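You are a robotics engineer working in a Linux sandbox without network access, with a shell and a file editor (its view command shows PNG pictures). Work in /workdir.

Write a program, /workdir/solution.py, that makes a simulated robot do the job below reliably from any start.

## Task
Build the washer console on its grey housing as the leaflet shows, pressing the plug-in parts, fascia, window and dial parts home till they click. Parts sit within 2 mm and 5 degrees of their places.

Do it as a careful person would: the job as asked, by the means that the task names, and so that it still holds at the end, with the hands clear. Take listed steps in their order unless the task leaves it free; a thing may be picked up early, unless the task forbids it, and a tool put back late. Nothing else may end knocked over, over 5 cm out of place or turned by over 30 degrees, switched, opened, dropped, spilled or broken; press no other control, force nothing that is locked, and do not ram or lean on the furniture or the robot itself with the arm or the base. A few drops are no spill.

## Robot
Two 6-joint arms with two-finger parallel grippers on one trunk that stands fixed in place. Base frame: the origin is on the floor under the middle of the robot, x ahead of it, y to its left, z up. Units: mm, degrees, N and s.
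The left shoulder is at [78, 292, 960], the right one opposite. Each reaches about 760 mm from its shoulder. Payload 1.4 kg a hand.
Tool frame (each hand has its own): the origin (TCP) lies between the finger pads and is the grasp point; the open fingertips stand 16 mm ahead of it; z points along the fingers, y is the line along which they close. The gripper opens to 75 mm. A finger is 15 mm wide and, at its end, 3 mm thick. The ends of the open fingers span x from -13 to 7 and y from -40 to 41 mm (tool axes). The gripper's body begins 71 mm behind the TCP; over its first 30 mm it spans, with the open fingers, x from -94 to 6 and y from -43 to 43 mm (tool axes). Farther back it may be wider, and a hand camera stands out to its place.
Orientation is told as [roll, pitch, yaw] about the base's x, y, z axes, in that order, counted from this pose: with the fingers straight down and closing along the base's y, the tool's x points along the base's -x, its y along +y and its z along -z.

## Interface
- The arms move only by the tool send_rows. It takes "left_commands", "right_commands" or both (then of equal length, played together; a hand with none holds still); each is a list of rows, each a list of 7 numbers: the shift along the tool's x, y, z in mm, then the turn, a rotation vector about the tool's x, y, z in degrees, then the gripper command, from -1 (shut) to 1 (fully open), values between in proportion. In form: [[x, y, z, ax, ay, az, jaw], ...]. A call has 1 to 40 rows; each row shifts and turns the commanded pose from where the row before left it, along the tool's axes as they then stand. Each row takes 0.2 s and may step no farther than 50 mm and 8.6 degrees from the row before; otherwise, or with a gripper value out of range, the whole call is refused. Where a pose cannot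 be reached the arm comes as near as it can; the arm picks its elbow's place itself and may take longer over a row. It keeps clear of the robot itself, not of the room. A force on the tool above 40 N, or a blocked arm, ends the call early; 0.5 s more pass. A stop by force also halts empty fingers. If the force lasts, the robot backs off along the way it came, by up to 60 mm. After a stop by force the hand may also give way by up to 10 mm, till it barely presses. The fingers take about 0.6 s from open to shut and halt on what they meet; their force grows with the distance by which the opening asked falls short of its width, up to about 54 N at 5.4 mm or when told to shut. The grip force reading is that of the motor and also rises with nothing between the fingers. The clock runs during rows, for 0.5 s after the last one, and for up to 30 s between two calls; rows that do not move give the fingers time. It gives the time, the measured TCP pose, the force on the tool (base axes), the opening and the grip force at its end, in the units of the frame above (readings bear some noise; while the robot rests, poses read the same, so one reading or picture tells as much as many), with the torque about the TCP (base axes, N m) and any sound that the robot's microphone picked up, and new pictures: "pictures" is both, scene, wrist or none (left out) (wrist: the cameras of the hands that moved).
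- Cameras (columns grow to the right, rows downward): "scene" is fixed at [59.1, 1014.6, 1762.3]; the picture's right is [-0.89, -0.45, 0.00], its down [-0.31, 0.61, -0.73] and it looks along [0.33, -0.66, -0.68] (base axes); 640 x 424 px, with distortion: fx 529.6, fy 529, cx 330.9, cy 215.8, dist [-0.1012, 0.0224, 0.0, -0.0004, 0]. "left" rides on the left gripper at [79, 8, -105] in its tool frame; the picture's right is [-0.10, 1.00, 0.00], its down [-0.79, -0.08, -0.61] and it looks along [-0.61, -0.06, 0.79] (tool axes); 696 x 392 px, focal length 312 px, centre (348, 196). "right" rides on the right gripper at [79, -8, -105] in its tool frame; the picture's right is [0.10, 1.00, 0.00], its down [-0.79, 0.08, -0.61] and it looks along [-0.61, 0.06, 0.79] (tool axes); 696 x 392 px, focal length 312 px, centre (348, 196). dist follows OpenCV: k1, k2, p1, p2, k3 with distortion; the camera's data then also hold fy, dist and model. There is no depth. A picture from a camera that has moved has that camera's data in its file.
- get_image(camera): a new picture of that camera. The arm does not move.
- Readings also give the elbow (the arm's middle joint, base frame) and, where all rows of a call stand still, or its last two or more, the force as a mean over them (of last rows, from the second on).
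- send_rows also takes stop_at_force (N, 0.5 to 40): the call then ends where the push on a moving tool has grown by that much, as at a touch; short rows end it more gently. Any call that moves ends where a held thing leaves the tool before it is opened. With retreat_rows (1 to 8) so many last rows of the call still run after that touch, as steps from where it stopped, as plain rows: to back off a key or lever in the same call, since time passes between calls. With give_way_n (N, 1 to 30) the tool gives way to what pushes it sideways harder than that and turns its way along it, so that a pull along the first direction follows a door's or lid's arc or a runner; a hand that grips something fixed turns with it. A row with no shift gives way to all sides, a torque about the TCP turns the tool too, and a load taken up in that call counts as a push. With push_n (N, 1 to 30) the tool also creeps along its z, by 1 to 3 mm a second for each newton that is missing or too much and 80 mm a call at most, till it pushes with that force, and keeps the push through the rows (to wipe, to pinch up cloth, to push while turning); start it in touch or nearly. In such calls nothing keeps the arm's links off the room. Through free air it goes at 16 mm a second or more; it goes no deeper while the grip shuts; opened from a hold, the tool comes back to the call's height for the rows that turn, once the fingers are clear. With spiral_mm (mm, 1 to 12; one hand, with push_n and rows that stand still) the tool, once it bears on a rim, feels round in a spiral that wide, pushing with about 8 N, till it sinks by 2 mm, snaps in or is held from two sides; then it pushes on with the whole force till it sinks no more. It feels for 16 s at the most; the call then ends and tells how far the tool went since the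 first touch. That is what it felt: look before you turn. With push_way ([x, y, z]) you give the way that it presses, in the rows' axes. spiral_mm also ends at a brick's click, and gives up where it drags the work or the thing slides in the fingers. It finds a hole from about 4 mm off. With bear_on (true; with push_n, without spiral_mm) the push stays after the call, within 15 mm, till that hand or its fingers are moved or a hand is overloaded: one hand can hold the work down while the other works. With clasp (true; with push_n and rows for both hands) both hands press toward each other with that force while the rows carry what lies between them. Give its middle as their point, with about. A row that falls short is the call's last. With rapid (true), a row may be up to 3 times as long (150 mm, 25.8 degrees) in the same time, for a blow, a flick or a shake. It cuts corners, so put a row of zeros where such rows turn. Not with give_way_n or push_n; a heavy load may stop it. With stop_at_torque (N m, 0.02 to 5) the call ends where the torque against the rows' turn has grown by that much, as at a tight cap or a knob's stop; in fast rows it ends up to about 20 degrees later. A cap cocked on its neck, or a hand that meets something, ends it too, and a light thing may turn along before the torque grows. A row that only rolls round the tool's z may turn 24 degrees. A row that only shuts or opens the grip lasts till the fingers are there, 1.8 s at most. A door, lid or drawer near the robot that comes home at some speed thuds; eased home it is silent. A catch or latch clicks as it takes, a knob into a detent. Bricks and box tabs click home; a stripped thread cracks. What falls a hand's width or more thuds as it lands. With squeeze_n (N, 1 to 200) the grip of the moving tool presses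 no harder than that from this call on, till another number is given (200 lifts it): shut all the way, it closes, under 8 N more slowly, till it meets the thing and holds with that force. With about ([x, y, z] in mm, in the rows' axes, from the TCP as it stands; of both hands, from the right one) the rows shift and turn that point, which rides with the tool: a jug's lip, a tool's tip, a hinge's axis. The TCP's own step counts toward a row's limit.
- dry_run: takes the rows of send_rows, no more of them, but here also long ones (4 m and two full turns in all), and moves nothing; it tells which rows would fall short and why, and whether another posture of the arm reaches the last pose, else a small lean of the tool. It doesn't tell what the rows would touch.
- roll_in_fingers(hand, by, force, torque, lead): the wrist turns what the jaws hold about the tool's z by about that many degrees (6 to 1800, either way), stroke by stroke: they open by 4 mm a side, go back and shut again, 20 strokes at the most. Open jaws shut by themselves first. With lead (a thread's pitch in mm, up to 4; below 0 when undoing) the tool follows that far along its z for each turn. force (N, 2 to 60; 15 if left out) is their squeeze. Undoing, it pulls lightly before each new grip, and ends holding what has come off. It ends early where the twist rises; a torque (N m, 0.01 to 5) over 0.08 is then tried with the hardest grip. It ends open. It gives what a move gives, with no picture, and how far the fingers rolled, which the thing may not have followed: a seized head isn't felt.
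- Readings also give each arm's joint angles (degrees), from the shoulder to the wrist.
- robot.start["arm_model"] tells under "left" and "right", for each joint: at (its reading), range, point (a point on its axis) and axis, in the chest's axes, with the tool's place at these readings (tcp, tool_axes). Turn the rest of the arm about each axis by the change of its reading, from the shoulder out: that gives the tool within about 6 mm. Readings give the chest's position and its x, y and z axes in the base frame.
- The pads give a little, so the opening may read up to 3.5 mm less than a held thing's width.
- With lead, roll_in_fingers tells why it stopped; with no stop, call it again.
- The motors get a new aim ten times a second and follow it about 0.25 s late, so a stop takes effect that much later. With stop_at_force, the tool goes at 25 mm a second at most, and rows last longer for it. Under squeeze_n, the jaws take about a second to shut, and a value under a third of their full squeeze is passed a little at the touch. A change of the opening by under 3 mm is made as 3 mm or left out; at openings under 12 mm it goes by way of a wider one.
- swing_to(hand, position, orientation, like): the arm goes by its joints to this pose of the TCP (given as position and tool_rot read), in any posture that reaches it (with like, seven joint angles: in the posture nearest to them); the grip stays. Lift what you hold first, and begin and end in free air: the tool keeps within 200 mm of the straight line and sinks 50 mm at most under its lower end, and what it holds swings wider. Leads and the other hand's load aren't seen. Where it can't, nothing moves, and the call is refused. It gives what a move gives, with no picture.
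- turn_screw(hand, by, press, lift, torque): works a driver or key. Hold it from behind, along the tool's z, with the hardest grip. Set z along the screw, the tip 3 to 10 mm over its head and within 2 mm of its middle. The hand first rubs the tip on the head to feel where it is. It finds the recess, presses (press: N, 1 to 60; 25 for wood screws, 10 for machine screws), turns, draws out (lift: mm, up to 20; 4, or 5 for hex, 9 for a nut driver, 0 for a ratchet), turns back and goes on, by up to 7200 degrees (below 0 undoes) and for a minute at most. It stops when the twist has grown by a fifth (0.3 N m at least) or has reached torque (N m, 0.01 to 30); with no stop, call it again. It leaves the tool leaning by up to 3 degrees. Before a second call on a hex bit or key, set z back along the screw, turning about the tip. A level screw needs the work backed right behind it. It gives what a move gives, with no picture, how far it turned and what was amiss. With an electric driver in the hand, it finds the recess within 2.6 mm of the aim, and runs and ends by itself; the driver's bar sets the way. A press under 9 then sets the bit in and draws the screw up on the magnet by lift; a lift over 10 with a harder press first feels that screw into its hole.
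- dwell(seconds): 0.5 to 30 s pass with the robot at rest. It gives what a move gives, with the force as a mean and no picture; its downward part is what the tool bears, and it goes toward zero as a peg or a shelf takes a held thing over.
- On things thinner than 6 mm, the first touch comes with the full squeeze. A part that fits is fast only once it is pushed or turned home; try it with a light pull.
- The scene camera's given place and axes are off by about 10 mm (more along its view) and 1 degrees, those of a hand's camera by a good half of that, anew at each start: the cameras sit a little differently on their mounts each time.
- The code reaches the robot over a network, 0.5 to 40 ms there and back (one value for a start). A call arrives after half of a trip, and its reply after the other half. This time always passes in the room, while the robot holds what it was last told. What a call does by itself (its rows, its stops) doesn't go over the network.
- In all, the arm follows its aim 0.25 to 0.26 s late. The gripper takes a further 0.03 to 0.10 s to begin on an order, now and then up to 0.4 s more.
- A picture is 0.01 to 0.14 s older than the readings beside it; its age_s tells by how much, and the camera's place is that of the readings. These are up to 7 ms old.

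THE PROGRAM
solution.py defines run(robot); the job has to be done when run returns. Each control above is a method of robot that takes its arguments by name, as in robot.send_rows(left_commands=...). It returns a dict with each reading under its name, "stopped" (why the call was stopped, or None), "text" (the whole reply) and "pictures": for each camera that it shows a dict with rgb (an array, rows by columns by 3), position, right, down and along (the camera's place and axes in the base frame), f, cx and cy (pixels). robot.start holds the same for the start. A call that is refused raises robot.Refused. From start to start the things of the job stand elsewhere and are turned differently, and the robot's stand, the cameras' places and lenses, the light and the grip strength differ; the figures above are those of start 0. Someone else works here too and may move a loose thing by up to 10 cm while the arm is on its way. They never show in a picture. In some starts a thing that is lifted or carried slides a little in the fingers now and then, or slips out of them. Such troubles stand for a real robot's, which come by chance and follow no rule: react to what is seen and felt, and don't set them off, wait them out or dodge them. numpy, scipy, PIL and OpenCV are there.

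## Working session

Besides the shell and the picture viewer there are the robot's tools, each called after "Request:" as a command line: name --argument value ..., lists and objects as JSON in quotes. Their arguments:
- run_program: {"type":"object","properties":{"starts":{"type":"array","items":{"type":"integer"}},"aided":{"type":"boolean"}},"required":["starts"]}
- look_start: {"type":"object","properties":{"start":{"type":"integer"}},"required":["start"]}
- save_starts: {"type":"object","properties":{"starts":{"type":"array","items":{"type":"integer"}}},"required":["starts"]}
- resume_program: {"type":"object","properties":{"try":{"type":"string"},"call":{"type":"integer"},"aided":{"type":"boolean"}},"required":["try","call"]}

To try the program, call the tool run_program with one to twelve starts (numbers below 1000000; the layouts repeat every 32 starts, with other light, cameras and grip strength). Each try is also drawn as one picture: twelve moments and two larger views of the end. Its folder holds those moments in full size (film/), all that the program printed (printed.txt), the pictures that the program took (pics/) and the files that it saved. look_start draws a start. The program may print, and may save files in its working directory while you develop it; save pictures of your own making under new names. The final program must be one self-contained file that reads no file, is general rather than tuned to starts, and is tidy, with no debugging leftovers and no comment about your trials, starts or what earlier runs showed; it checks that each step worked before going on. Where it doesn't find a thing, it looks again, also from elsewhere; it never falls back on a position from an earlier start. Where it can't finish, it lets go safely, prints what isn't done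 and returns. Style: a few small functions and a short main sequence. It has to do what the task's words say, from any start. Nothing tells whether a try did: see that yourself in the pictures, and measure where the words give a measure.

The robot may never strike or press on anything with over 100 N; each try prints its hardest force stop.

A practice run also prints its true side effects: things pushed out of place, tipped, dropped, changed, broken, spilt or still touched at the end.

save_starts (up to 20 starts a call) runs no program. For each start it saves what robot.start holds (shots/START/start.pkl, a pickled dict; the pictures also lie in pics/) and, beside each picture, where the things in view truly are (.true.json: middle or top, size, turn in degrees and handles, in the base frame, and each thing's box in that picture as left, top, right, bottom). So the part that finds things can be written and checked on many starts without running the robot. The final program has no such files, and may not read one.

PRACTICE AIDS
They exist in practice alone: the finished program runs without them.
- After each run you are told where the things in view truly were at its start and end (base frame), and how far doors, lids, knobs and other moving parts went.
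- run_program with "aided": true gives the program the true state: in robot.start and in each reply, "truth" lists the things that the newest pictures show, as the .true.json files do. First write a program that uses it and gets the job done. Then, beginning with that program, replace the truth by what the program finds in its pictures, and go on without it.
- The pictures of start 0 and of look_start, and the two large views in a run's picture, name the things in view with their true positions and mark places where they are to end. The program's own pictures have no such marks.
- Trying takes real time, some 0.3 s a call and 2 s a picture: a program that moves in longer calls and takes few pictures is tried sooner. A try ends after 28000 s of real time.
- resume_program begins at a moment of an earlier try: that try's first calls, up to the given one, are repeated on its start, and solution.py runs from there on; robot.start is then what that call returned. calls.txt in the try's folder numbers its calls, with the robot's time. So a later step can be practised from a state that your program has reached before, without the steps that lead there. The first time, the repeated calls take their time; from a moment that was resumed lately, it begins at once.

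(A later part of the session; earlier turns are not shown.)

```bash
cd /workdir; cat src/h_calib.py src/i_find.py src/j_look.py
```

```text
# ---------------------------------------------------------------- calibration

FLAW_DOUBT = np.array([0.3, 0.35, 0.3, 2.3, 1.1, 1.6, 0.5, 0.8, 0.8, 0.8, 0.35])


def find_mount(arm, views):
    """Finds the camera's place on the hand from where the fingers show in its views."""
    tool, nominal = shift(z=3000) @ DOWN, usual_mount(arm.sign)
    fingers = [Body(finger_solids(view.width), tool) for view in views]
    for view in views:
        view.pose = tool @ nominal
    free, best = Free(views, np.array([6, 6, 6, 0.4, 0.4, 0.4]), tool @ shift(*nominal[:3, 3])), (0, None)
    for back in range(-15, 16, 5):
        free.nudge(np.r_[back * nominal[:3, 2], 0, 0, 0] - free.value)
        pixels, share = best_shift([Outline(views[0], fingers[0], riders=False)], 40, 2)
        best = max(best, (share, tuple(free.value[:3] - nominal[:3, :2] @ pixels * (95 - back) / views[0].focal[0])))
    free.nudge(np.r_[best[1], 0, 0, 0] - free.value)
    for reaches in ((10, 8, 6), (4, 3, 2, 2)):
        fit([Outline(view, body, riders=False) for view, body in zip(views, fingers)], [free], reaches)
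    arm.mount = inv(tool) @ views[0].pose
    for view in views:
        arm.place(view)


class Flaws:
    """Lets the flaws of an arm's joints change in a fit, and its views with them."""

    def __init__(self, arm, views):
        self.arm, self.views = arm, [view for view in views if view.arm is arm]
        self.sigma, self.value = FLAW_DOUBT, arm.flaws.copy()

    def tools(self, step):
        kept = self.arm.flaws.copy()
        self.arm.flaws += step
        poses = [self.arm.tool_at(view.q, view.play) for view in self.views]
        self.arm.flaws = kept
        return poses

    def nudge(self, step):
        for view, before, after in zip(self.views, self.tools(0), self.tools(step)):
            view.pose = after @ inv(before) @ view.pose
        self.value = self.value + step
        self.arm.flaws += step

    def motions(self):
        now, *nudged = (self.tools(step) for step in np.eye(12, 11, -1) * 0.01)
        return {view: np.array([untwist(tools[i] @ inv(now[i])) for tools in nudged]).T * 100
                for i, view in enumerate(self.views)}


def blobs(view):
    """The things that stand alone on the table: their pixels, and their hues and sizes."""
    odd = (unlike(cv2.GaussianBlur(view.hues, (0, 0), 1), BLUE_TOP) > 0.3).astype(np.uint8)
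    _, labels, boxes, middles = cv2.connectedComponentsWithStats(cv2.morphologyEx(odd, cv2.MORPH_OPEN, np.ones((3, 3))))
    far = length(view.on_level(middles, TABLE) - view.pose[:3, 3])
    size = np.sqrt(boxes[:, 4]) * far / view.focal[0]
    alone = np.flatnonzero(view.shows(boxes[:, :2], 1) & view.shows(boxes[:, :2] + boxes[:, 2:4], 0) & (size > 11) & (far < 650))
    return middles[alone], np.array([[*view.hues[labels == i].mean(0)[:2], np.log(size[i])] for i in alone]).reshape(-1, 3)


def align(arms, views):
    """Finds the joints' flaws roughly, so that like blobs of different views come to lie at the same places."""
    pixels, looks = zip(*map(blobs, views))
    source, looks = np.repeat(np.arange(len(views)), [len(some) for some in pixels]), np.vstack(looks)
    a, b = np.nonzero(source[:, None] < source)
    alike = np.exp(-0.5 * length((looks[a] - looks[b]) / ([0.1, 0.06, 0.2] + np.abs(looks[a]) * [0.2, 0.2, 0])) ** 2)
    frees = [Flaws(arm, views) for arm in arms]
    for spread in np.geomspace(60, 4, 16):
        points = np.vstack([view.on_level(some, TABLE + 10) for view, some in zip(views, pixels)])
        slope = np.vstack([view.rays(some) / view.rays(some)[:, 2:] for view, some in zip(views, pixels)])
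        J = np.zeros((len(points), 3, 22))
        for free, columns in zip(frees, (slice(0, 11), slice(11, 22))):
            for view, M in free.motions().items():
                own = source == views.index(view)
                J[own, :, columns] = M[:3] + np.cross(np.radians(M[3:].T), points[own, None]).transpose(0, 2, 1)
        J -= slope[:, :, None] * J[:, 2:]
        miss, rate = points[a] - points[b], J[a] - J[b]
        weight = alike * np.exp(-0.5 * (length(miss) / spread) ** 2) / (3 * spread ** 2)
        prior = np.tile(FLAW_DOUBT, 2) ** -2.0
        H = np.einsum("n,nij,nik->jk", weight, rate, rate) + np.diag(prior)
        g = np.einsum("n,nij,ni->j", weight, rate, miss) + prior * np.concatenate([free.value for free in frees])
        for free, step in zip(frees, np.split(np.linalg.solve(H, -g), 2)):
            free.nudge(step)


# ---------------------------------------------------------------- finding things

FOUND = 0.24  # the least score of a thing that is truly there


class Scan:
    """A view made ready for searching: how far each pixel sees, and how odd it looks for what is known to be there."""

    def __init__(self, view, known):
        self.view, self.eye, self.known = view, view.pose[:3, 3], []
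        pixels = np.stack(np.meshgrid(*map(np.arange, view.size)), -1)
        self.rays = view.rays(pixels.reshape(-1, 2)).reshape(*pixels.shape[:2], 3).astype(np.float32)
        self.depth = cast([], self.eye, self.rays.reshape(-1, 3))[0].reshape(self.rays.shape[:2]).astype(np.float32)
        self.odd = unlike(view.hues, BLUE_TOP).astype(np.float32)
        hidden = cast([*view.carried(), ROBOT], self.eye, self.rays[2::4, 2::4].reshape(-1, 3))[2] >= 0
        self.depth[widened(cv2.resize(hidden.reshape(self.depth[2::4, 2::4].shape).astype(np.uint8), view.size), 8) > 0] = 0
        for thing in known:
            self.add(thing)

    def add(self, thing):
        """Takes a thing as known. Nothing is looked for on things that aren't modelled closely."""
        self.known.append(thing)
        at = self.view.project(thing.corners())
        low, high = (np.clip(end, 0, self.view.size).astype(int) for end in (at.min(0) - 8, at.max(0) + 10))
        part = slice(low[1], high[1]), slice(low[0], high[0])
        rays, depth, odd = self.rays[part], self.depth[part], self.odd[part]
        if odd.size and in_sight(self.view, thing, 2000):
            far, colour, which = (a.reshape(*odd.shape, -1) for a in cast([thing], self.eye, rays.reshape(-1, 3)))
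            on = ((which[..., 0] == 0) & (far[..., 0] < depth)).astype(np.uint8)
            if thing.kind.rough:
                depth[widened(on, 7) > 0] = 0
            else:
                depth[on > 0] = far[on > 0, 0]
                odd[on > 0] = ndimage.minimum_filter(unlike(self.view.hues[part], colour, thing.kind.vague), 3)[on > 0] * 0.8
                odd[widened(on, 2) > on] *= 0.4

    def gain(self, points, colour=None, vague=1):
        """How odd the points look, less how unlike a colour; and which of them the view shows."""
        at, to = self.view.project(points), points - self.eye
        shown = self.view.shows(at, 0) & (to @ self.view.pose[:3, 2] > 30) & (length(to) < sample(self.depth, at) + 4)
        return (sample(self.odd, at) - (0 if colour is None else unlike(sample(self.view.hues, at), colour, vague))) * shown, shown

    def worth(self, point):
        """How much the view counts for a place."""
        to = point - self.eye
        return np.abs(to[..., 2]) / length(to) * np.minimum(300 / length(to), 1) ** 2

    def match(self, thing, shifts):
        """For each shift of a thing: the gain over its outline, in square mm, and the area shown."""
        at, far = self.view.project(thing.corners()), length(thing.middle() - self.eye)
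        stride = max(np.sqrt(np.prod(np.ptp(at, axis=0)) / 300), 0.8)
        grid = np.mgrid[tuple(slice(low, high, stride) for low, high in zip(at.min(0), at.max(0)))].reshape(2, -1).T
        rays = self.view.rays(grid)
        depth, colour, which = cast([thing] + (self.known if thing.solids[0].clear else []), self.eye, rays)
        if not (which == 0).any():
            return np.zeros((2, len(shifts)))
        area = (stride * far / self.view.focal[0]) ** 2 * (rays @ self.view.pose[:3, 2]) ** 3
        on = which == 0
        return np.array(self.gain(self.eye + rays[on] * depth[on, None] + shifts[:, None], colour[on], thing.kind.vague)) @ area[on]


def fused(scans, points, *colour):
    """The mean gain at the points over all scans that show them, and how well they are shown."""
    total, weight = np.zeros((2,) + points.shape[:-1], np.float32)
    for scan in scans:
        gain, shown = scan.gain(points, *colour)
        total += gain * scan.worth(points)
        weight += shown * scan.worth(points)
    return total / (weight + 0.05), weight


def candidates(scans, kind, points, usable, count, by_colour):
    """Where on a grid of 2 mm the pictures show the colour and the size of a kind: places and headings."""
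    total, (long, wide) = np.zeros(usable.shape, np.float32), np.ptp(Body(kind.solids, np.eye(4)).corners()[:, :2], axis=0)
    colour = kind.colour * (1 if kind.large else SIDE_LIGHT ** 0.5) if by_colour else None
    total[usable] = fused(scans, points[usable], colour, kind.vague)[0]
    total = total if kind.large else total.clip(0)
    span = np.arange(-int(kind.radius / 2) - 5, int(kind.radius / 2) + 6) * 2
    offsets, yaws, fits = np.dstack(np.meshgrid(span, span, indexing="ij")), np.arange(0, 180, 3 if kind.large else 20 if long > wide + 15 else 180), []
    for yaw in yaws:
        outside = (np.abs(offsets @ turn(2, yaw)[:2, :2]) - np.array([long, wide]) / 2).max(-1)
        inside, around = outside < 0, np.abs(outside - 5) < 5
        weight = 0.7 if kind.large else 0.3 if by_colour else inside.sum() / around.sum()
        fits.append(cv2.filter2D(total, -1, inside - weight * around, borderType=cv2.BORDER_CONSTANT))
    best = np.max(fits, axis=0)
    peaks = np.argwhere((best == ndimage.maximum_filter(best, 9)) & (best > 0.15 * best.max()) & (best > 1))
    peaks = sorted(map(tuple, peaks), key=lambda peak: -best[peak])[:2 if kind.large else count]
    return [(peak, yaws[np.argmax([fitted[peak] for fitted in fits])]) for peak in peaks]


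def merit(scans, thing, shifts):
    """For each shift of a thing, its mean gain and its mean area in the scans."""
    weight = np.array([scan.worth(thing.middle()) for scan in scans])
    return np.tensordot(weight / weight.sum(), [scan.match(thing, shifts) for scan in scans], 1)


def explained(scans, thing):
    """How well a thing's outline and colours explain what is odd in the scans, from 0 to 1."""
    gain, area = merit(scans, thing, np.zeros((1, 3)))[:, 0]
    return max(gain / (area + 20), 0) ** 0.5


def turn_by_pin(scans, housing):
    """Turns the bare housing half round if its pin shows at the other end."""
    pin = np.array([(PIN[0] + x, PIN[1] + y, z) for x in range(-4, 5, 2) for y in range(-4, 5, 2) for z in (8, 11, 14)])
    poses = housing.pose, housing.pose @ turn(2, 180)
    here, there = (fused(scans, apply(pose, pin), np.multiply(KEY_COLOURS["red"], 0.7))[0].clip(0).mean() for pose in poses)
    housing.pose = poses[bool(there > here + 0.01)]


def refined(scans, thing, known, doubt=None, expected=False):
    """Fits a thing to the edges in the scans. Gives its score, from 0 to 1. Where it is expected, good edges are enough."""
    if thing.kind is KINDS["housing"]:
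        turn_by_pin(scans, thing)
    edges = refit([scan.view for scan in scans], thing, lying_doubt(thing) if doubt is None else doubt, shift(*thing.middle()), known)
    return max(explained(scans, thing), 0.7 * expected) * (0.5 if thing.kind.rough else edges)


def best_pose(scans, sought, place, heading_seen, known, thorough):
    """The best fit of a kind of thing near a place: its score and the thing."""
    kind, tried = sought.kind, []
    around = place + UP * min(kind.height, 12) + np.array([(x, y, 0) for x in (-0.6, 0, 0.6) for y in (-0.6, 0, 0.6)]) * kind.radius
    seen = [scan.gain(around[None], kind.colour)[1].mean() * scan.worth(place) for scan in scans]
    scans = [scans[i] for i in np.argsort(seen)[::-1][:4] if seen[i] > 0.2 * max(seen)]
    shifts = np.array([(x, y, 0) for x in range(-3, 4) for y in range(-3, 4)]) * np.clip(kind.radius / 8, 1.7, 3)
    for rest in kind.rests if scans else ():
        yaws = np.arange(0, 360 / (kind.turns if abs(rest[2, 2]) > 0.98 else 1), 180 if kind.large else 10 if kind.radius > 25 else 20)
        things = [Thing(sought.name, shift(*place) @ turn(2, heading_seen + yaw) @ rest, kind) for yaw in yaws]
        gains = np.array([merit(scans, thing, shifts)[0] for thing in things])
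        for number in np.argsort(-gains.max(1))[:3]:
            things[number].pose = shift(*shifts[gains[number].argmax()]) @ things[number].pose
            tried.append((gains[number].max(), 1 if rest is kind.rests[0] else 0.85, things[number]))
    fits = [(likely * refined(scans, thing, known), thing)
            for gain, likely, thing in tried if gain > max(0, 0.7 * max(each[0] for each in tried))]
    for score, thing in sorted(fits, key=lambda pair: -pair[0])[:2 * (thorough and not kind.large)]:
        if 0.05 < score < 0.45 and min(other.distance(thing.corners()).min() for other in known) < 6:
            fits.append(leaning(scans, thing, known))
    return max(fits, key=lambda pair: pair[0], default=(0, None))


def leaning(scans, thing, known):
    """The best fit of a small thing that may lean on another: its score and the thing."""
    relief, tried = Relief(known), []
    shifts = np.array([(x, y, 0) for x in range(-2, 3) for y in range(-2, 3)]) * 2
    for way, tilt in itertools.product(range(0, 360, 45), (15, 35)):
        pose = shift(*thing.middle()) @ turn(2, way) @ turn(1, tilt) @ turn(2, -way) @ shift(*-thing.middle()) @ thing.pose
        guess = Thing(thing.name, resting(relief, Thing(thing.name, pose)))
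        gains = merit(scans, guess, shifts)[0]
        guess.pose = shift(*shifts[gains.argmax()]) @ guess.pose
        tried.append((gains.max(), guess))
    fits = [(0.85 * refined(scans, guess, known, np.array([2, 2, 2, 8, 8, 8])), guess)
            for _, guess in sorted(tried, key=lambda pair: -pair[0])[:4]]
    return max(fits, key=lambda pair: pair[0])


def fits_in(world, scans, sought, area, by_colour, thorough):
    """Scores and things: where in an area some like-sized things may be, the likeliest first."""
    known, large = scans[0].known, sought[0].kind.large
    grid = np.dstack(np.meshgrid(*[np.arange(a, b, 2.0) for a, b in zip(*area)], indexing="ij"))
    under = Relief([thing for thing in known if not (large or thing.kind.rough)])
    floor = np.dstack([grid, ndimage.median_filter(under.top[cell_of(grid)], 5)])
    usable = world.table[cell_of(grid)] & (large or fused(scans, floor + 5 * UP)[0] > 0.2)
    counts = collections.Counter(thing.name for thing in sought)
    fits = [best_pose(scans, thing, floor[cell] + lift * UP, yaw, known, thorough)
            for thing in {thing.name: thing for thing in sought}.values() for lift in thing.kind.lifts
            for cell, yaw in candidates(scans, thing.kind, floor + (lift + thing.kind.level) * UP, usable, counts[thing.name] + 3, by_colour)]
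    return sorted(fits, key=lambda pair: -pair[0])


def search_once(world, scans, names, area, by_colour=True, thorough=False):
    """Adds to the world those of some like-sized things that it finds in an area. Gives the names left."""
    found, left = [], list(names)
    for score, thing in fits_in(world, scans, [Thing(name, np.eye(4)) for name in names], area, by_colour, thorough):
        if score > FOUND and thing.name in left and not any(overlap(thing, other) for other in found):
            found.append(thing)
            left.remove(thing.name)
    world.things += found
    for scan, thing in itertools.product(scans, found):
        scan.add(thing)
    return left


def search(world, scans, names, area):
    """Looks for the large things one by one, then for the small ones as long as any turn up. Gives the names left."""
    large = sorted((name for name in names if KINDS[name].large), key=lambda name: -KINDS[name].bulk)
    missing = [name for name in large if search_once(world, scans, [name], area)]
    small, before = [name for name in names if name not in large], []
    while small and small != before:
        before = small
        for by_colour, thorough in ((True, False), (True, True), (False, True)):
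            if small == before:
                small = search_once(world, scans, small, area, by_colour, thorough)
    return missing + small


def overlap(a, b):
    return min(a.distance(b.middle()[None])[0], b.distance(a.middle()[None])[0]) < 2


def map_table(world, scans):
    """Notes where the table top is, and where it is bare."""
    grid = np.dstack([*np.meshgrid(*[np.arange(0, n, 4) + c for n, c in zip(CELLS, CORNER)], indexing="ij"), np.full(CELLS // 4, TABLE)])
    odd, weight = fused(scans, grid)
    bare = cv2.morphologyEx(((odd < 0.4) & (weight > 0.05)).astype(np.uint8), cv2.MORPH_OPEN, np.ones((5, 5)))
    _, labels, sizes, _ = cv2.connectedComponentsWithStats(bare)
    wide = np.argwhere(np.isin(labels, 1 + np.flatnonzero(sizes[1:, 4] > 0.1 * sizes[1:, 4].max())))
    table = cv2.fillConvexPoly(np.zeros_like(bare), cv2.boxPoints(cv2.minAreaRect(wide[:, ::-1].astype(np.int32))).astype(np.int32), 1)
    world.table, world.bare = (np.kron(cells, np.ones((4, 4))) > 0 for cells in (cv2.erode(table, np.ones((5, 5))), bare & table))


def adjust(world, views):
    """Fits the joints' flaws and the things to all the views at once."""
    things = [thing for thing in world.things if not thing.kind.rough]
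    for reaches in ((6, 5, 4), (4, 3, 3), (3, 2, 2)):
        frees = [Flaws(arm, views) for arm in world.arms] + [Free([thing], lying_doubt(thing) * [8, 8, 1, 1, 1, 8], shift(*thing.middle())) for thing in things]
        frees += [Free([view], np.array([0.4, 0.4, 0.4, 0.1, 0.1, 0.1]), view.pose) for view in views]
        fit([outline for view in views for outline in outlines_in(view, things)], frees, reaches)
        for view in views:
            view.arm.place(view)


# ---------------------------------------------------------------- looking over the table

NAMES = [step[0] for step in STEPS] + ["housing", "plug tray", "dial tray", "board rest", "leaflet", "bin"]
WHOLE = (170, -720), (1060, 720)
# The left hand's poses, mirrored for the right: the arm's heading, how far out, height, yaw and lean.
SURVEY = [(0, 200, 900, 0, -20), (0, 280, 950, -30, 0), (20, 440, 900, -90, -20), (-20, 440, 900, -60, 0),
          (-35, 330, 860, 0, 40), (-20, 440, 1000, 30, 20), (0, 360, 950, 30, 0), (0, 360, 950, 90, -20),
          (-20, 360, 950, 90, -20)]


def survey(world):
    """Looks over the table with both hands, calibrates the arms by what they see, and finds the things."""
    views = [arm.look(fresh=False) for arm in world.arms]
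    for arm in world.arms[::-1]:
        park(world, arm)
    for arm in world.arms:
        arm.jaw = NARROW
        for way, out, z, yaw, leaning in SURVEY:
            with contextlib.suppress(Trouble):
                travel(world, arm, shift(60, 300 * arm.sign) @ turn(2, way * arm.sign) @ hand_pose((out, 0, z), yaw * arm.sign, leaning))
                views.append(arm.look())
        park(world, arm)
        find_mount(arm, [view for view in views if view.arm is arm])
    align(world.arms, views)
    for large in (True, False):
        map_table(world, [Scan(view, []) for view in views])
        search(world, [Scan(view, world.things) for view in views], [name for name in NAMES if KINDS[name].large == large], WHOLE)
        adjust(world, views)
    if unknown(world):
        look_for(world, unknown(world), sweep(world))
    taken_soon = Relief([thing for thing in world.things if thing.kind.grips and thing.name != "board"]).top
    world.bare |= world.table & (widened(np.uint8(taken_soon > TABLE), 14) > 0)


def look_around(world, point, up, count=3):
    """Views of a point from about `up` above it and from different sides, by the nearer of the free hands."""
    views = []
    for arm in sorted(world.arms, key=lambda arm: -arm.sign * point[1]):
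        if views or arm.held:
            continue
        poses, eyes = viewpoints(world, arm, point, (up, up + 50), (60, 110, 160, 220, 300, 380))
        sights, arm.jaw = unit(eyes - point), NARROW
        worth = sights[:, 2] ** 0.5 / length(eyes - point)
        for _ in range(count + 3):
            if len(views) == count or not worth.any():
                break
            best = worth.argmax()
            worth *= np.minimum(length(sights - sights[best]) / 0.9, 1)
            with contextlib.suppress(Trouble):
                travel(world, arm, poses[best])
                observe(world, [arm])
                views.append(arm.view)
    return views


def sweep(world):
    """Close views of the whole table."""
    return [view for y in (-480, -290, -100, 100, 290, 480) for x in (280, 470, 660)
            for view in look_around(world, np.array([x, y, TABLE]), 200, 1)]


def look_for(world, names, views):
    """Searches some views for things that are not known yet."""
    if views:
        search(world, [Scan(view, world.things) for view in views], names, WHOLE)


def unknown(world):
    """The names of the parts that haven't been found."""
    wanted = collections.Counter(NAMES[:len(STEPS) + 1])
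    return list((wanted - collections.Counter(thing.name for thing in world.things)).elements())


def topmost(world, thing):
    """The large thing that shows best of a thing and what is built onto it."""
    return max((each for each in world.group(thing) if each is thing or each.kind.bulk > 5000), key=lambda each: each.middle()[2])


def as_one(group):
    """A single thing with the shape of a thing and all that is built onto it."""
    base = group[0]
    solids = [solid.moved(apply(inv(base.pose), each.pose[:3, 3])) for each in group for solid in each.solids]
    return Thing(base.name, base.pose, Kind(solids, base.kind.colour) if group[1:] else base.kind)


def find_again(world, thing):
    """Finds a thing anew, with all that is built onto it: where it was, else farther off, else anywhere."""
    group, views = world.group(thing), []
    known = [other for other in world.things if other not in group]
    for up, reach in ((140, 30), (240, 160), (None, 0)):
        same = as_one(group)
        views += look_around(world, same.middle(), up + same.kind.radius / 2) if up else sweep(world)
        scans = [Scan(view, known) for view in views]
        area = same.middle()[:2] + np.array([[-1], [1]]) * (reach + same.kind.radius) if up else WHOLE
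        fits = [(refined(scans, same, known, expected=True) if scans else 0, same)]
        for by_colour in (True, False):
            if scans and max(score for score, _ in fits) < (FOUND + 0.1 if same.kind.large or not by_colour else 1):
                fits += fits_in(world, scans, [same], area, by_colour, True)
        score, found = max(fits, key=lambda pair: pair[0])
        if score > FOUND:
            move = found.pose @ inv(thing.pose)
            for each in group:
                each.pose = move @ each.pose
            return
    raise Lost(f"the {thing.name} can't be found")


def check_there(world, arm, thing):
    """Looks at a loose thing, and gives up on it if it is not where it was."""
    outlines = observe(world, [arm])
    shown = sum(len(outline.local) for outline in outlines if outline.body is thing) > 25
    share = explained([Scan(arm.view, [other for other in world.things if other is not thing])], thing)
    if shown and share + support(outlines, thing) < 0.7:
        raise Trouble(f"the {thing.name} has moved")


def check_load(world, eyes):
    """Looks at what the first of the arms holds, and finds it anew if it has slid in the fingers."""
    arm, part = eyes[0], eyes[0].held
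    outlines = observe(world, eyes)
    tool, swing = arm.tool(), min(12, 250 / part.kind.radius)
    guesses = [tool @ shift(5 * x, 0, 5 * z) @ turn(1, swing * pitch) @ arm.in_hand
               for x, z, pitch in itertools.product((0, -1, 1), repeat=3)]
    before = part.pose
    best_guess(world, eyes, part, guesses, GRIP_DOUBT * [2, 1, 2, 1, 2, 1], tool)
    if misfit(part, before).max() > 1.5:
        arm.in_hand = inv(tool) @ part.pose
        return observe(world, eyes)
    part.pose = before
    return outlines


def misfit(part, place):
    """How far a part's foot is beside its place and above it, at the worst."""
    foot = part.kind.foot
    off = apply(inv(place) @ part.pose, foot) - foot
    return np.array([length(off[:, :2].mean(0) if part.kind.turns == ROUND else off[:, :2]).max(), off[:, 2].max()])
```

```bash
cd /workdir; cat src/k_work.py; cat dev/trace.py; cat dev/build.sh; cat dev/pr.sh
```

```text
# ---------------------------------------------------------------- handling the parts

SQUEEZE = 30
ASIDE = [(0, 0), (0, 0), (1.2, 0), (-1.2, 0), (0, 1.2), (0, -1.2)]


def check_reach(world, arm, pose):
    """Asks the robot whether the arm can get to a pose."""
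    if not arm.can_follow(clear_route(world, arm, raised(pose, 40)) + [pose]):
        arm.setbacks.append((pose, 3))
        raise Trouble("a pose is out of reach")


def take(world, part, move):
    """Grips a part and lifts it."""
    arm, part.pose = move.arm, move.pick
    arm.grip(move.width + 9)
    travel(world, arm, raised(part.pose @ move.grasp, 40))
    check_there(world, arm, part)
    check_reach(world, arm, part.pose @ move.grasp)
    check_reach(world, arm, move.put @ move.grasp)
    arm.settle(raised(part.pose @ move.grasp, 14), within=1.5)
    check_there(world, arm, part)
    arm.settle(part.pose @ move.grasp, size=0.8)
    arm.grip(0, squeeze_n=SQUEEZE)
    if not 0.75 * move.width - 1 < arm.width < move.width + 3:
        arm.grip(move.width + 9)
        raise Trouble(f"the {part.name} is not in the fingers")
    arm.held, arm.in_hand, arm.gripped = part, inv(arm.tool()) @ part.pose, arm.width
    arm.in_hand[1, 3] -= (arm.in_hand @ move.grasp)[1, 3]
    arm.move([raised(arm.tool(), 35)], step=12)
    observe(world, [arm])


def carry(world, arm, pose):
    travel(world, arm, pose @ inv(arm.in_hand))


def let_go(arm, gap):
    """Opens the fingers by `gap` and lifts them clear."""
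    arm.held = None
    arm.grip(arm.width + gap)
    arm.ease(raised(arm.tool(), 10), 0.4)
    arm.move([raised(arm.tool(), 22)], step=12)


def set_down(world, arm, pose):
    """Stands the held part on the table."""
    part = arm.held
    carry(world, arm, raised(pose, 25))
    check_load(world, [arm])
    if not has_room(world, arm, raised(pose, 2)):
        pose = standing(part)
    arm.settle(raised(pose, 8) @ inv(arm.in_hand), within=1.5)
    observe(world, [arm])
    arm.ease(raised(pose, -1.5) @ inv(arm.in_hand), 0.6)
    part.pose = standing(part)
    let_go(arm, 9)


def call_watcher(world, arm, place):
    """Brings the other hand to where it can watch the work. Gives the arms that look on."""
    other = world.other(arm)
    other.jaw = NARROW
    for pose in watch_poses(world, other, arm, place)[:4]:
        with contextlib.suppress(Trouble):
            travel(world, other, pose)
            return [arm, other]
    return [arm]


def line_up(world, eyes, place, within):
    """Holds the part at `place()` till the pictures no longer change where the hand has to be."""
    arm = eyes[0]
    for _ in range(4):
        before = arm.as_told(place() @ inv(arm.in_hand))
        arm.settle(place() @ inv(arm.in_hand), within, tries=2)
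        observe(world, eyes)
        if length((arm.as_told(place() @ inv(arm.in_hand)) - before)[:2, 3]) < within:
            return


def lower(arm, place, high, low):
    """Lowers the held part with a small shake, which helps it to find its way in."""
    steps = int(high - low)
    heights = np.r_[np.linspace(high, low, steps), low, low, low]
    arm.shake([raised(place, height) @ inv(arm.in_hand) for height in heights], [0.5] * steps + [0.35, 0.2, 0])


def check_housing(world, eyes, outlines):
    """Finds the housing anew, and gives up on the move, if the pictures don't show it where it was."""
    housing = world.named("housing")[0]
    if support(outlines, topmost(world, housing)) < 0.15:
        for arm in eyes[::-1]:
            park(world, arm)
        find_again(world, housing)
        raise Trouble("the housing has moved")


def is_in_mouth(part, place):
    beside, above = misfit(part, place)
    return beside < 2 and above < part.kind.entry + 1.5


def fit_in(world, arm, host, seat, clicks):
    """Puts the held part into its seat on `host`, and presses it till it clicks if it is of that kind."""
    part, kind, heard, eyes = arm.held, arm.held.kind, arm.clicks, [arm]
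    high = headroom(Relief([thing for thing in world.things if thing is not part]), kind, host.pose @ seat)
    carry(world, arm, raised(host.pose @ seat, high))
    for number, aside in enumerate(ASIDE):
        if len(eyes) == 1:
            eyes = call_watcher(world, arm, host.pose @ seat)
        check_housing(world, eyes, check_load(world, eyes))
        if not has_room(world, arm, raised(host.pose @ seat, kind.loose)):
            raise Trouble(f"the {part.name} has slid too far in the fingers")
        if not number and high > kind.entry + 25:
            line_up(world, eyes, lambda: raised(host.pose @ seat, high - 10), 2)
        line_up(world, eyes, lambda: raised(host.pose @ shift(*aside) @ seat, kind.entry + 3.5), 0.8)
        lower(arm, host.pose @ shift(*aside) @ seat, kind.entry + 3.5, kind.loose - 3)
        observe(world, eyes)
        if not clicks and misfit(part, host.pose @ seat)[1] < kind.loose + (2.2 if kind.radius > 100 else 4):
            return eyes
        if clicks and arm.clicks == heard and is_in_mouth(part, host.pose @ seat):
            park(world, world.other(arm))
            eyes = [arm]
            arm.press(host.pose @ seat @ inv(arm.in_hand), apply(host.pose @ seat, (*clicks, 0)), 24 if kind.loose else 31)
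            if kind.loose and arm.clicks == heard:
                part.pose = raised(host.pose @ seat, 1.5)
                let_go(arm, 5)
                raise Trouble(f"the {part.name} lies in its seat but has not clicked")
        if clicks and arm.clicks > heard:
            return eyes
        arm.ease(raised(host.pose @ seat, kind.entry + 8) @ inv(arm.in_hand), 0.5)
    raise Trouble(f"the {part.name} does not go in")


def poke(world, part, point):
    """Presses with the fingertips on a part that lies in the mouth of its seat. Gives whether it clicked."""
    arm, tool, opening = way_to_poke(world, part, point)
    hold = inv(part.pose) @ tool
    arm.grip(opening)
    travel(world, arm, raised(tool, 30))
    observe(world, [arm])
    arm.settle(raised(part.pose @ hold, 8))
    observe(world, [arm])
    arm.ease(raised(part.pose @ hold, -1), 0.5)
    clicked = arm.press(raised(part.pose @ hold, -2), apply(part.pose, (*point, part.kind.height)))
    arm.move([raised(arm.tool(), 30)], step=10)
    return clicked


def is_seated(world, eyes, part):
    """Whether a part that doesn't click has gone all the way down to its place."""
    place = inv(part.host.pose) @ part.pose
    observe(world, eyes)
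    guesses = [raised(part.pose, height) for height in (0, 4, 8, 12)]
    edges = best_guess(world, eyes, part, guesses, np.r_[1, 1, 1.5, np.full(3, 40 / part.kind.radius)], shift(*part.middle()))
    return edges > 0.2 and misfit(part, part.host.pose @ place)[1] < 2 + part.kind.loose / 3


def put_aside(world, arm):
    """Stands the held part on the nearest bare spot, as it lies in the fingers if need be."""
    part, relief = arm.held, Relief([thing for thing in world.things if thing is not arm.held])
    puts = places_aside(world, relief, part)
    cost = awkwardness(arm, relief, raised(puts, 2) @ inv(arm.in_hand), np.full(len(puts), round(arm.width) + 6))
    cost += length(puts[:, :3, 3] - part.pose[:3, 3]) / 300 + length(puts[:, :3, 0] - part.pose[:3, 0])
    if not np.isfinite(cost.min(initial=np.inf)):
        raise Trouble(f"no place for the {part.name}")
    set_down(world, arm, puts[cost.argmin()])


def recover(world):
    """Lifts the hands clear, and puts down what they still hold."""
    for arm in world.arms:
        with contextlib.suppress(Trouble):
            arm.send([arm.aim] * 5)
        with contextlib.suppress(Trouble):
            if arm.has_lost_load():
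                part, arm.held = arm.held, None
                part.pose = resting(Relief([thing for thing in world.things if thing is not part]), part)
                arm.grip(arm.gripped + 4)
            if arm.tool()[2, 3] < TABLE + 90:
                arm.move([raised(arm.tool(), 30)], step=10)
    for arm in world.arms:
        if arm.held:
            with contextlib.suppress(Trouble):
                put_aside(world, arm)


def loose_part(world, name):
    """The nearest part of that name that isn't built in yet, freshly looked at."""
    if all(thing.host for thing in world.named(name)) or "housing" in unknown(world):
        look_for(world, unknown(world), sweep(world))
    loose = [thing for thing in world.named(name) if not thing.host]
    if not loose or "housing" in unknown(world):
        raise Lost(f"the {name if not loose else 'housing'} can't be found")
    part = min(loose, key=lambda thing: thing.middle()[0])
    find_again(world, part)
    return part


def carry_out(world, part, move, host, clicks):
    """Makes one move with a part. Gives whether it is built in then."""
    arm, heard, seat = move.arm, move.arm.clicks, inv(host.pose) @ raised(move.put, -part.kind.loose)
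    try:
        take(world, part, move)
        if not move.final:
            set_down(world, arm, move.put)
            return False
        eyes = fit_in(world, arm, host, seat, clicks)
    except Trouble:
        if not (clicks and move.final and arm.clicks > heard):
            arm.setbacks.append(((move.put if arm.held else move.pick) @ move.grasp, 0.4))
            raise
    part.pose, part.host = host.pose @ seat, host
    with contextlib.suppress(Trouble):
        let_go(arm, 5)
        if not clicks and not is_seated(world, eyes, part):
            part.host = None
        park(world, world.other(arm))
    return part.host is host


def lies_at(part, place):
    """Whether a loose part lies in the mouth of its place, in any of the turns in which it looks the same."""
    return any(is_in_mouth(part, place @ turn(2, yaw)) for yaw in np.linspace(0, 360, part.kind.turns, endpoint=False))


def install(world, name, host_name, place, clicks):
    """One step of the leaflet. It begins anew, from a fresh look, whenever something goes wrong."""
    why, poked = f"the {name} does not stay in its place", False
    for _ in range(14):
        try:
            if any(arm.held for arm in world.arms):
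                raise Trouble(why)
            part, host = loose_part(world, name), world.named(host_name)[0]
            if world.group(host) == [host] and not host.host:
                find_again(world, host)
            if poked := clicks and not poked and lies_at(part, host.pose @ shift(*place)):
                done = poke(world, part, clicks)
            else:
                done = carry_out(world, part, next_move(world, part, host.pose @ shift(*place)), host, clicks)
            if done:
                part.pose, part.host = host.pose @ shift(*place), host
                return
        except Trouble as trouble:
            why = str(trouble)
            recover(world)
    raise Lost(why)


def run(robot):
    world, to_do = World(robot), list(STEPS)
    try:
        survey(world)
        lay = [board.middle() for board in world.named("board")]
        while to_do:
            install(world, *to_do[0])
            if to_do.pop(0) is STEPS[0] and lay and not world.named("board rest"):
                look_for(world, ["board rest"], look_around(world, lay[0], 220))
    except (Trouble, Lost) as trouble:
        print(f"Stopped: {trouble}. Not built in: {', '.join(step[0] for step in to_do)}.")
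        recover(world)
    for arm in world.arms * 2:
        with contextlib.suppress(Trouble):
            park(world, arm)


# ======================= dev only: logging, overlays, checkpoints
import os,pickle,time,resource
T0=time.time()
np.set_printoptions(precision=1,suppress=True,linewidth=200)
CALLS=[0]; SHOT=[0]
LOG=open('log.txt','w'); NOTES=[]
def P(*a): print(f'{CALLS[0]:4d}',*[f'{x:.2f}' if isinstance(x,(float,np.floating)) else x for x in a],flush=True,file=LOG)
class Spy:
    def __init__(s,robot): s.r=robot; s.start=robot.start; s.Refused=robot.Refused; s.truth=None
    def __getattr__(s,k):
        f=getattr(s.r,k)
        def g(**kw):
            CALLS[0]+=1; r=f(**kw)
            if k=='get_image': s.truth=r.get('truth')
            if k!='dry_run' and (r.get('heard') or r.get('stopped')): P('   #',r.get('heard') or '',r.get('stopped') or '')
            if k!='dry_run' and 'out of reach' in r.get('text',''): P('   #',[l for l in r['text'].split('\n') if 'out of reach' in l])
            if k=='dry_run' and 'short' in r['text']: WHY.append(r['text'][r['text'].find('('):][:75])
            return r
        return g
def draw(view,outs,s=2,g=0.7):
    im=cv2.resize((255*(view.rgb.clip(0,255)/255)**g).astype(np.uint8)[:,:,::-1].copy(),None,fx=s,fy=s,interpolation=cv2.INTER_CUBIC)
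    for o in outs:
        if not len(o.local): continue
        o.measure(2); m=o.misses()[0]; at=o.pixels()[0]
        for (x,y),w,e in zip((at+.5)*s-.5,o.weight,m):
            cv2.circle(im,(int(round(x*8)),int(round(y*8))),8,(0,255,0) if w>.2 and abs(e)<.8 else (0,0,255),-1,cv2.LINE_AA,3)
    return im
def wrap_fn(name,after=None,before=None,cls=None):
    f=getattr(cls,name) if cls else globals()[name]
    def g(*a,**k):
        b=before(*a,**k) if before else None
        r=f(*a,**k)
        if after: after(r,b,*a,**k)
        return r
    setattr(cls,name,g) if cls else globals().__setitem__(name,g)
def _obs(outs,b,world,arms):
    os.makedirs('my',exist_ok=True)
    for i,a in enumerate(arms): cv2.imwrite(f'my/{CALLS[0]-len(arms)+1+i:04d}.jpg',draw(a.view,[o for o in outs if o.view is a.view]),[1,80])
    for i,a in enumerate(arms): cv2.imwrite(f'my/{CALLS[0]-len(arms)+1+i:04d}r.jpg',a.view.raw['rgb'][:,:,::-1],[1,95])
    pickle.dump(dict(state(world),views=[(a.side,{k:v for k,v in a.view.raw.items() if k in('f','cx','cy')},a.view.pose,a.view.width) for a in arms]),open(f'my/{CALLS[0]:04d}.pkl','wb'))
    P('      obs',*[f'{x.side[0]} drift {untwist(inv(x.tool_at(x.q,x.play))@x.tool())}'+(f' sup {support(outs,x.held):.2f}' if x.held else '') for x in arms])
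wrap_fn('observe',_obs)
wrap_fn('__init__',lambda r,b,v,pic,*a:setattr(v,'raw',pic),cls=View)
def state(world):
    return dict(n=CALLS[0],things=[(t.name,t.pose,world.things.index(t.host) if t.host else None) for t in world.things],
      arms=[{k:(world.things.index(v) if k=='held' and v else v) for k,v in a.__dict__.items() if k not in('robot','reply','view')} for a in world.arms])
def checkpoint(world,tag):
    st=dict(state(world),bare=np.packbits(world.bare),table=np.packbits(world.table))
    pickle.dump(st,open(f'cp_{st["n"]}.pkl','wb')); P('CHECKPOINT',tag,f'cpu {time.process_time():.0f} real {time.time()-T0:.0f} mem {resource.getrusage(0).ru_maxrss//1024}')
def restore(robot,path):
    st=pickle.load(open(path,'rb')); CALLS[0]=st['n']; w=World.__new__(World)
    w.things=[Thing(n,p) for n,p,h in st['things']]; w.bare,w.table=(np.unpackbits(st[k])[:CELLS.prod()].reshape(CELLS).astype(bool) for k in('bare','table'))
    for t,(n,p,h) in zip(w.things,st['things']): t.host=None if h is None else w.things[h]
    w.arms=[]
    for d in st['arms']:
        a=Arm.__new__(Arm); a.__dict__.update(d); a.robot=robot; a.gripped=d.get('gripped',0); a.held=None if d['held'] is None else w.things[d['held']]; w.arms.append(a)
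    return w
def where(t): return f'{t.name} {t.middle().round()} yaw {heading(t.pose[:3,0]):.0f} tilt {angle(t.pose[:3,2],UP):.0f}'
def _tr(self,*a): Exception.__init__(self,*a); NOTES.append(f'{CALLS[0]} {a[0]}') if 'clear way' not in a[0] else 0; P('TROUBLE',*a,*(WHY if 'clear way' in a[0] or 'reach' in a[0] else []))
Trouble.__init__=_tr
wrap_fn('survey',lambda r,b,w:(P('SURVEY unknown',unknown(w),*[where(t) for t in w.things if t.name in('housing','board','fascia')]),checkpoint(w,'survey')))
wrap_fn('install',lambda r,b,w,name,*a:checkpoint(w,'DONE '+name))
wrap_fn('sweep',lambda r,b,w:P('SWEEP',len(r)))
LAST={}
wrap_fn('refined',lambda r,b,s,t,*a,**k:LAST.__setitem__(t.pose.tobytes(),r))
def _fa(r,b,w,t):
    P('  found',where(t),f'moved {length(t.middle()-apply(b,t.kind.middle)):.1f} {angle(b[:3,2],t.pose[:3,2]):.0f} best {max(LAST.values()):.2f}')
wrap_fn('find_again',_fa,lambda w,t:(LAST.clear(),t.pose.copy())[1])
wrap_fn('next_move',lambda m,b,w,part,goal:P('MOVE',part.name,m.arm.side,f'w {m.width:.0f}','final' if m.final else f'via {m.put[:2,3].round()} tilt {angle(m.put[:3,2],UP):.0f}',f'leans {lean(m.pick@m.grasp):.0f} {lean(m.put@m.grasp):.0f}'))
wrap_fn('take',lambda r,b,w,part,m:P('  taken w',m.arm.width,'in hand',untwist(m.arm.in_hand@m.grasp)))
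wrap_fn('explained',lambda r,b,*a:LAST.__setitem__('e',0) or globals().__setitem__('EXPL',r))
wrap_fn('support',lambda r,b,o,t:globals().__setitem__('SUP',r))
_check_there=check_there
def check_there(w,a,t):
    b=t.middle(); globals().update(SUP=-1.,EXPL=-1.)
    try: _check_there(w,a,t)
    finally: P('    there edges',SUP,'share',EXPL,'moved',t.middle()-b)
wrap_fn('check_load',lambda r,b,w,e:P('    load',untwist(e[0].in_hand@inv(b)),'sup',support(r,e[0].held),'base',support(r,topmost(w,w.named('housing')[0])),'w',e[0].width),lambda w,e:e[0].in_hand.copy())
wrap_fn('call_watcher',lambda r,b,w,a,pl:P('    watcher',(r[1].tool()@r[1].mount)[:3,3]-pl[:3,3] if len(r)>1 else None))
wrap_fn('line_up',lambda r,b,w,e,pl,x:P('    lined',untwist(inv(pl())@e[0].held.pose)))
_misfit=misfit
def misfit(part,place):
    import sys
    r=_misfit(part,place); c=sys._getframe(1).f_code.co_name
    if c!='check_load' and r[0]<12: P('    misfit',c,r,untwist(inv(place)@part.pose))
    return r
wrap_fn('best_guess',lambda r,b,w,arms,t,g,*a:P('    guess',r,untwist(inv(g[0])@t.pose)))
wrap_fn('pressing',before=lambda a,pose,pt,f:P(f'      press {f}',(a.tool()-pose)[:3,3],a.force),cls=Arm)
wrap_fn('press',lambda r,b,a,*x:P('    PRESS',r),cls=Arm)
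wrap_fn('poke',lambda r,b,w,p,pt:(P('  POKED',r),NOTES.append(f'poke {p.name} {r}')))
wrap_fn('glide',lambda r,b,a,p:P('      glide',a.side[0],(a.told-a.aim)[:3,3],a.force) if length((a.told-a.aim)[:3,3])>12 or length(a.force)>7 else 0,cls=Arm)
wrap_fn('grip',lambda r,b,a,w,**k:P('    shut',a.width) if not w else 0,cls=Arm)
wrap_fn('recover',lambda r,b,w:P('  recovered'))
wrap_fn('put_aside',before=lambda w,a:P('  put aside',a.held.name))
WHY=[]
wrap_fn('route',lambda r,b,a,rel,st:WHY.append('route' if r else 'none'))
wrap_fn('clear_route',before=lambda w,a,p:(WHY.clear(),WHY.extend([a.tool()[:3,3].round(),p[:3,3].round(),w.other(a).tool()[:3,3].round()])))
_run=run
RESUME=None
def run(robot):
    spy=Spy(robot)
    try: _run(spy) if not RESUME else _resume(spy)
    finally: print(f'cpu {time.process_time():.0f} real {time.time()-T0:.0f} mem {resource.getrusage(0).ru_maxrss//1024};','; '.join(NOTES)[-700:])
def _resume(spy):
    w=restore(spy,RESUME)
    for step in STEPS[sum(t.host is not None for t in w.things):][:UPTO]: install(w,*step)
    for a in w.arms: park(w,a)
#!/bin/bash
# build.sh            final program;  build.sh t   with tracing;  build.sh t CHECKPOINT [steps]  resume
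cd /workdir; cat src/[a-z]_*.py > solution.py
[ -n "$1" ] && cat dev/trace.py >> solution.py
[ -n "$2" ] && echo "RESUME='$(realpath $2)'; UPTO=${3:-99}" >> solution.py
python3 -c "import ast;ast.parse(open('solution.py').read())"; wc -l solution.py
#!/bin/bash
# pr.sh RUN [exclude regex]
d=$(ls -d /workdir/runs/$1* | tail -1); grep -v -E "${2:-  obs|  press }" $(ls $d/log.txt $d/printed.txt 2>/dev/null | head -1) | uniq -c | sed -E 's/^ +1 //; s/ +/ /g; s/\[ /[/g; s/\.([] ])/\1/g' | cut -c1-200
```

```bash
cd /workdir; ls runs | tail -8; dev/pr.sh 047_start104 | awk '$1>=940' | grep -v "clear way" | head -70
```

```text
046_start27
046_start28
046_start29
046_start30
047_start104
047_start105
047_start106
047_start107
 942 guess 0.49 [-0.1 0.3 0.1 0.8 -0 -0.1]
 942 load [-0.1 0.1 0.1 0.2 -1.8 0.1] sup 0.49 base 0.43 w 12.50
 949 lined [0.2 0.4 0.4 0 -0.2 0 ]
 952 misfit fit_in [0.5 1.9] [-0.3 -0.4 1.8 0.5 0.2 -0.1]
 957 guess 0.48 [-0.2 -0.7 0.6 -0.9 -1 0 ]
 957 misfit is_seated [0.8 0.9] [-0.3 -0.8 0.7 -0.9 -1.2 -0 ]
 959 CHECKPOINT DONE grey key cpu 385 real 1466 mem 635
 970 found grey key [231 -296 754] yaw -19 tilt 1 moved 2.2 0 best 0.34
 970 MOVE grey key right w 14 final leans 11 10
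 974 there edges 0.36 share 0.81 moved [-0.3 -0.4 -0 ]
 982 TROUBLE the grey key has moved
 982 there edges 0.09 share 0.52 moved [0.4 0 0 ]
 985 recovered
 994 found grey key [231 -296 754] yaw -94 tilt 1 moved 0.5 0 best 0.36
 994 MOVE grey key right w 14 final leans 11 10
 999 there edges 0.25 share 0.80 moved [0.2 -0.2 0 ]
1005 there edges 0.20 share 0.71 moved [0.5 0.2 0 ]
1007 shut 12.50
1009 taken w 12.50 in hand [-0.1 -0 -0.1 0.1 -0.1 0.1]
1013 watcher [211.4 213.7 126.4]
1015 guess 0.47 [-0.1 0.1 0 0.3 0.1 0 ]
1015 load [0.2 -0 -0 -0.2 -2 -0 ] sup 0.46 base 0.47 w 12.50
1019 lined [0.7 0.6 -1.2 0.5 -0.3 -0.2]
1022 misfit fit_in [4.2 10.5] [-4.1 -1.1 10.3 -1.3 0.9 -0.1]
1025 guess 0.39 [0.1 0.1 -0 0.3 -0.1 -0 ]
1025 load [0 0 0.1 0.1 -1 0 ] sup 0.39 base 0.48 w 12.50
1029 lined [-0.2 -0.2 0.6 -0.4 0 0.1]
1032 misfit fit_in [1.3 1.6] [-0.7 1 1.5 0.5 -0.1 -0 ]
1037 guess 0.48 [0.2 0.4 0.9 1.4 -0.9 0 ]
1037 misfit is_seated [0.3 1.2] [0.1 0.3 1 1.5 -1.1 0 ]
1039 CHECKPOINT DONE grey key cpu 407 real 1564 mem 635
1050 found grey key [248 199 754] yaw 0 tilt 0 moved 0.2 2 best 0.38
1050 MOVE grey key left w 14 final leans 5 5
1054 there edges 0.38 share 0.84 moved [-0.3 0.4 0 ]
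1060 there edges 0.16 share 0.83 moved [0.1 0.2 0 ]
1062 shut 12.90
1064 taken w 12.50 in hand [-0.2 -0 -0.7 0.2 -0.7 -0.2]
1068 watcher [0.1 -301.5 125.8]
1070 guess 0.31 [0.2 2.6 -6.2 -0.7 -0.3 -0 ]
1072 load [-3.7 -0.1 5.9 0.4 0.3 0.1] sup 0.39 base 0.50 w 12.50
1075 lined [-0.3 0.2 -1.1 0.4 0.1 0.1]
1078 misfit fit_in [1.6 2.6] [-1.6 -0.5 2.5 -0.3 0.4 0.2]
1083 guess 0.39 [0.3 -0.3 6.9 -1.3 -0.9 -0 ]
1083 misfit is_seated [0.5 7.1] [0.5 -0.2 7 -1.4 -0.7 0 ]
1163 SWEEP 18
1165 recovered
```

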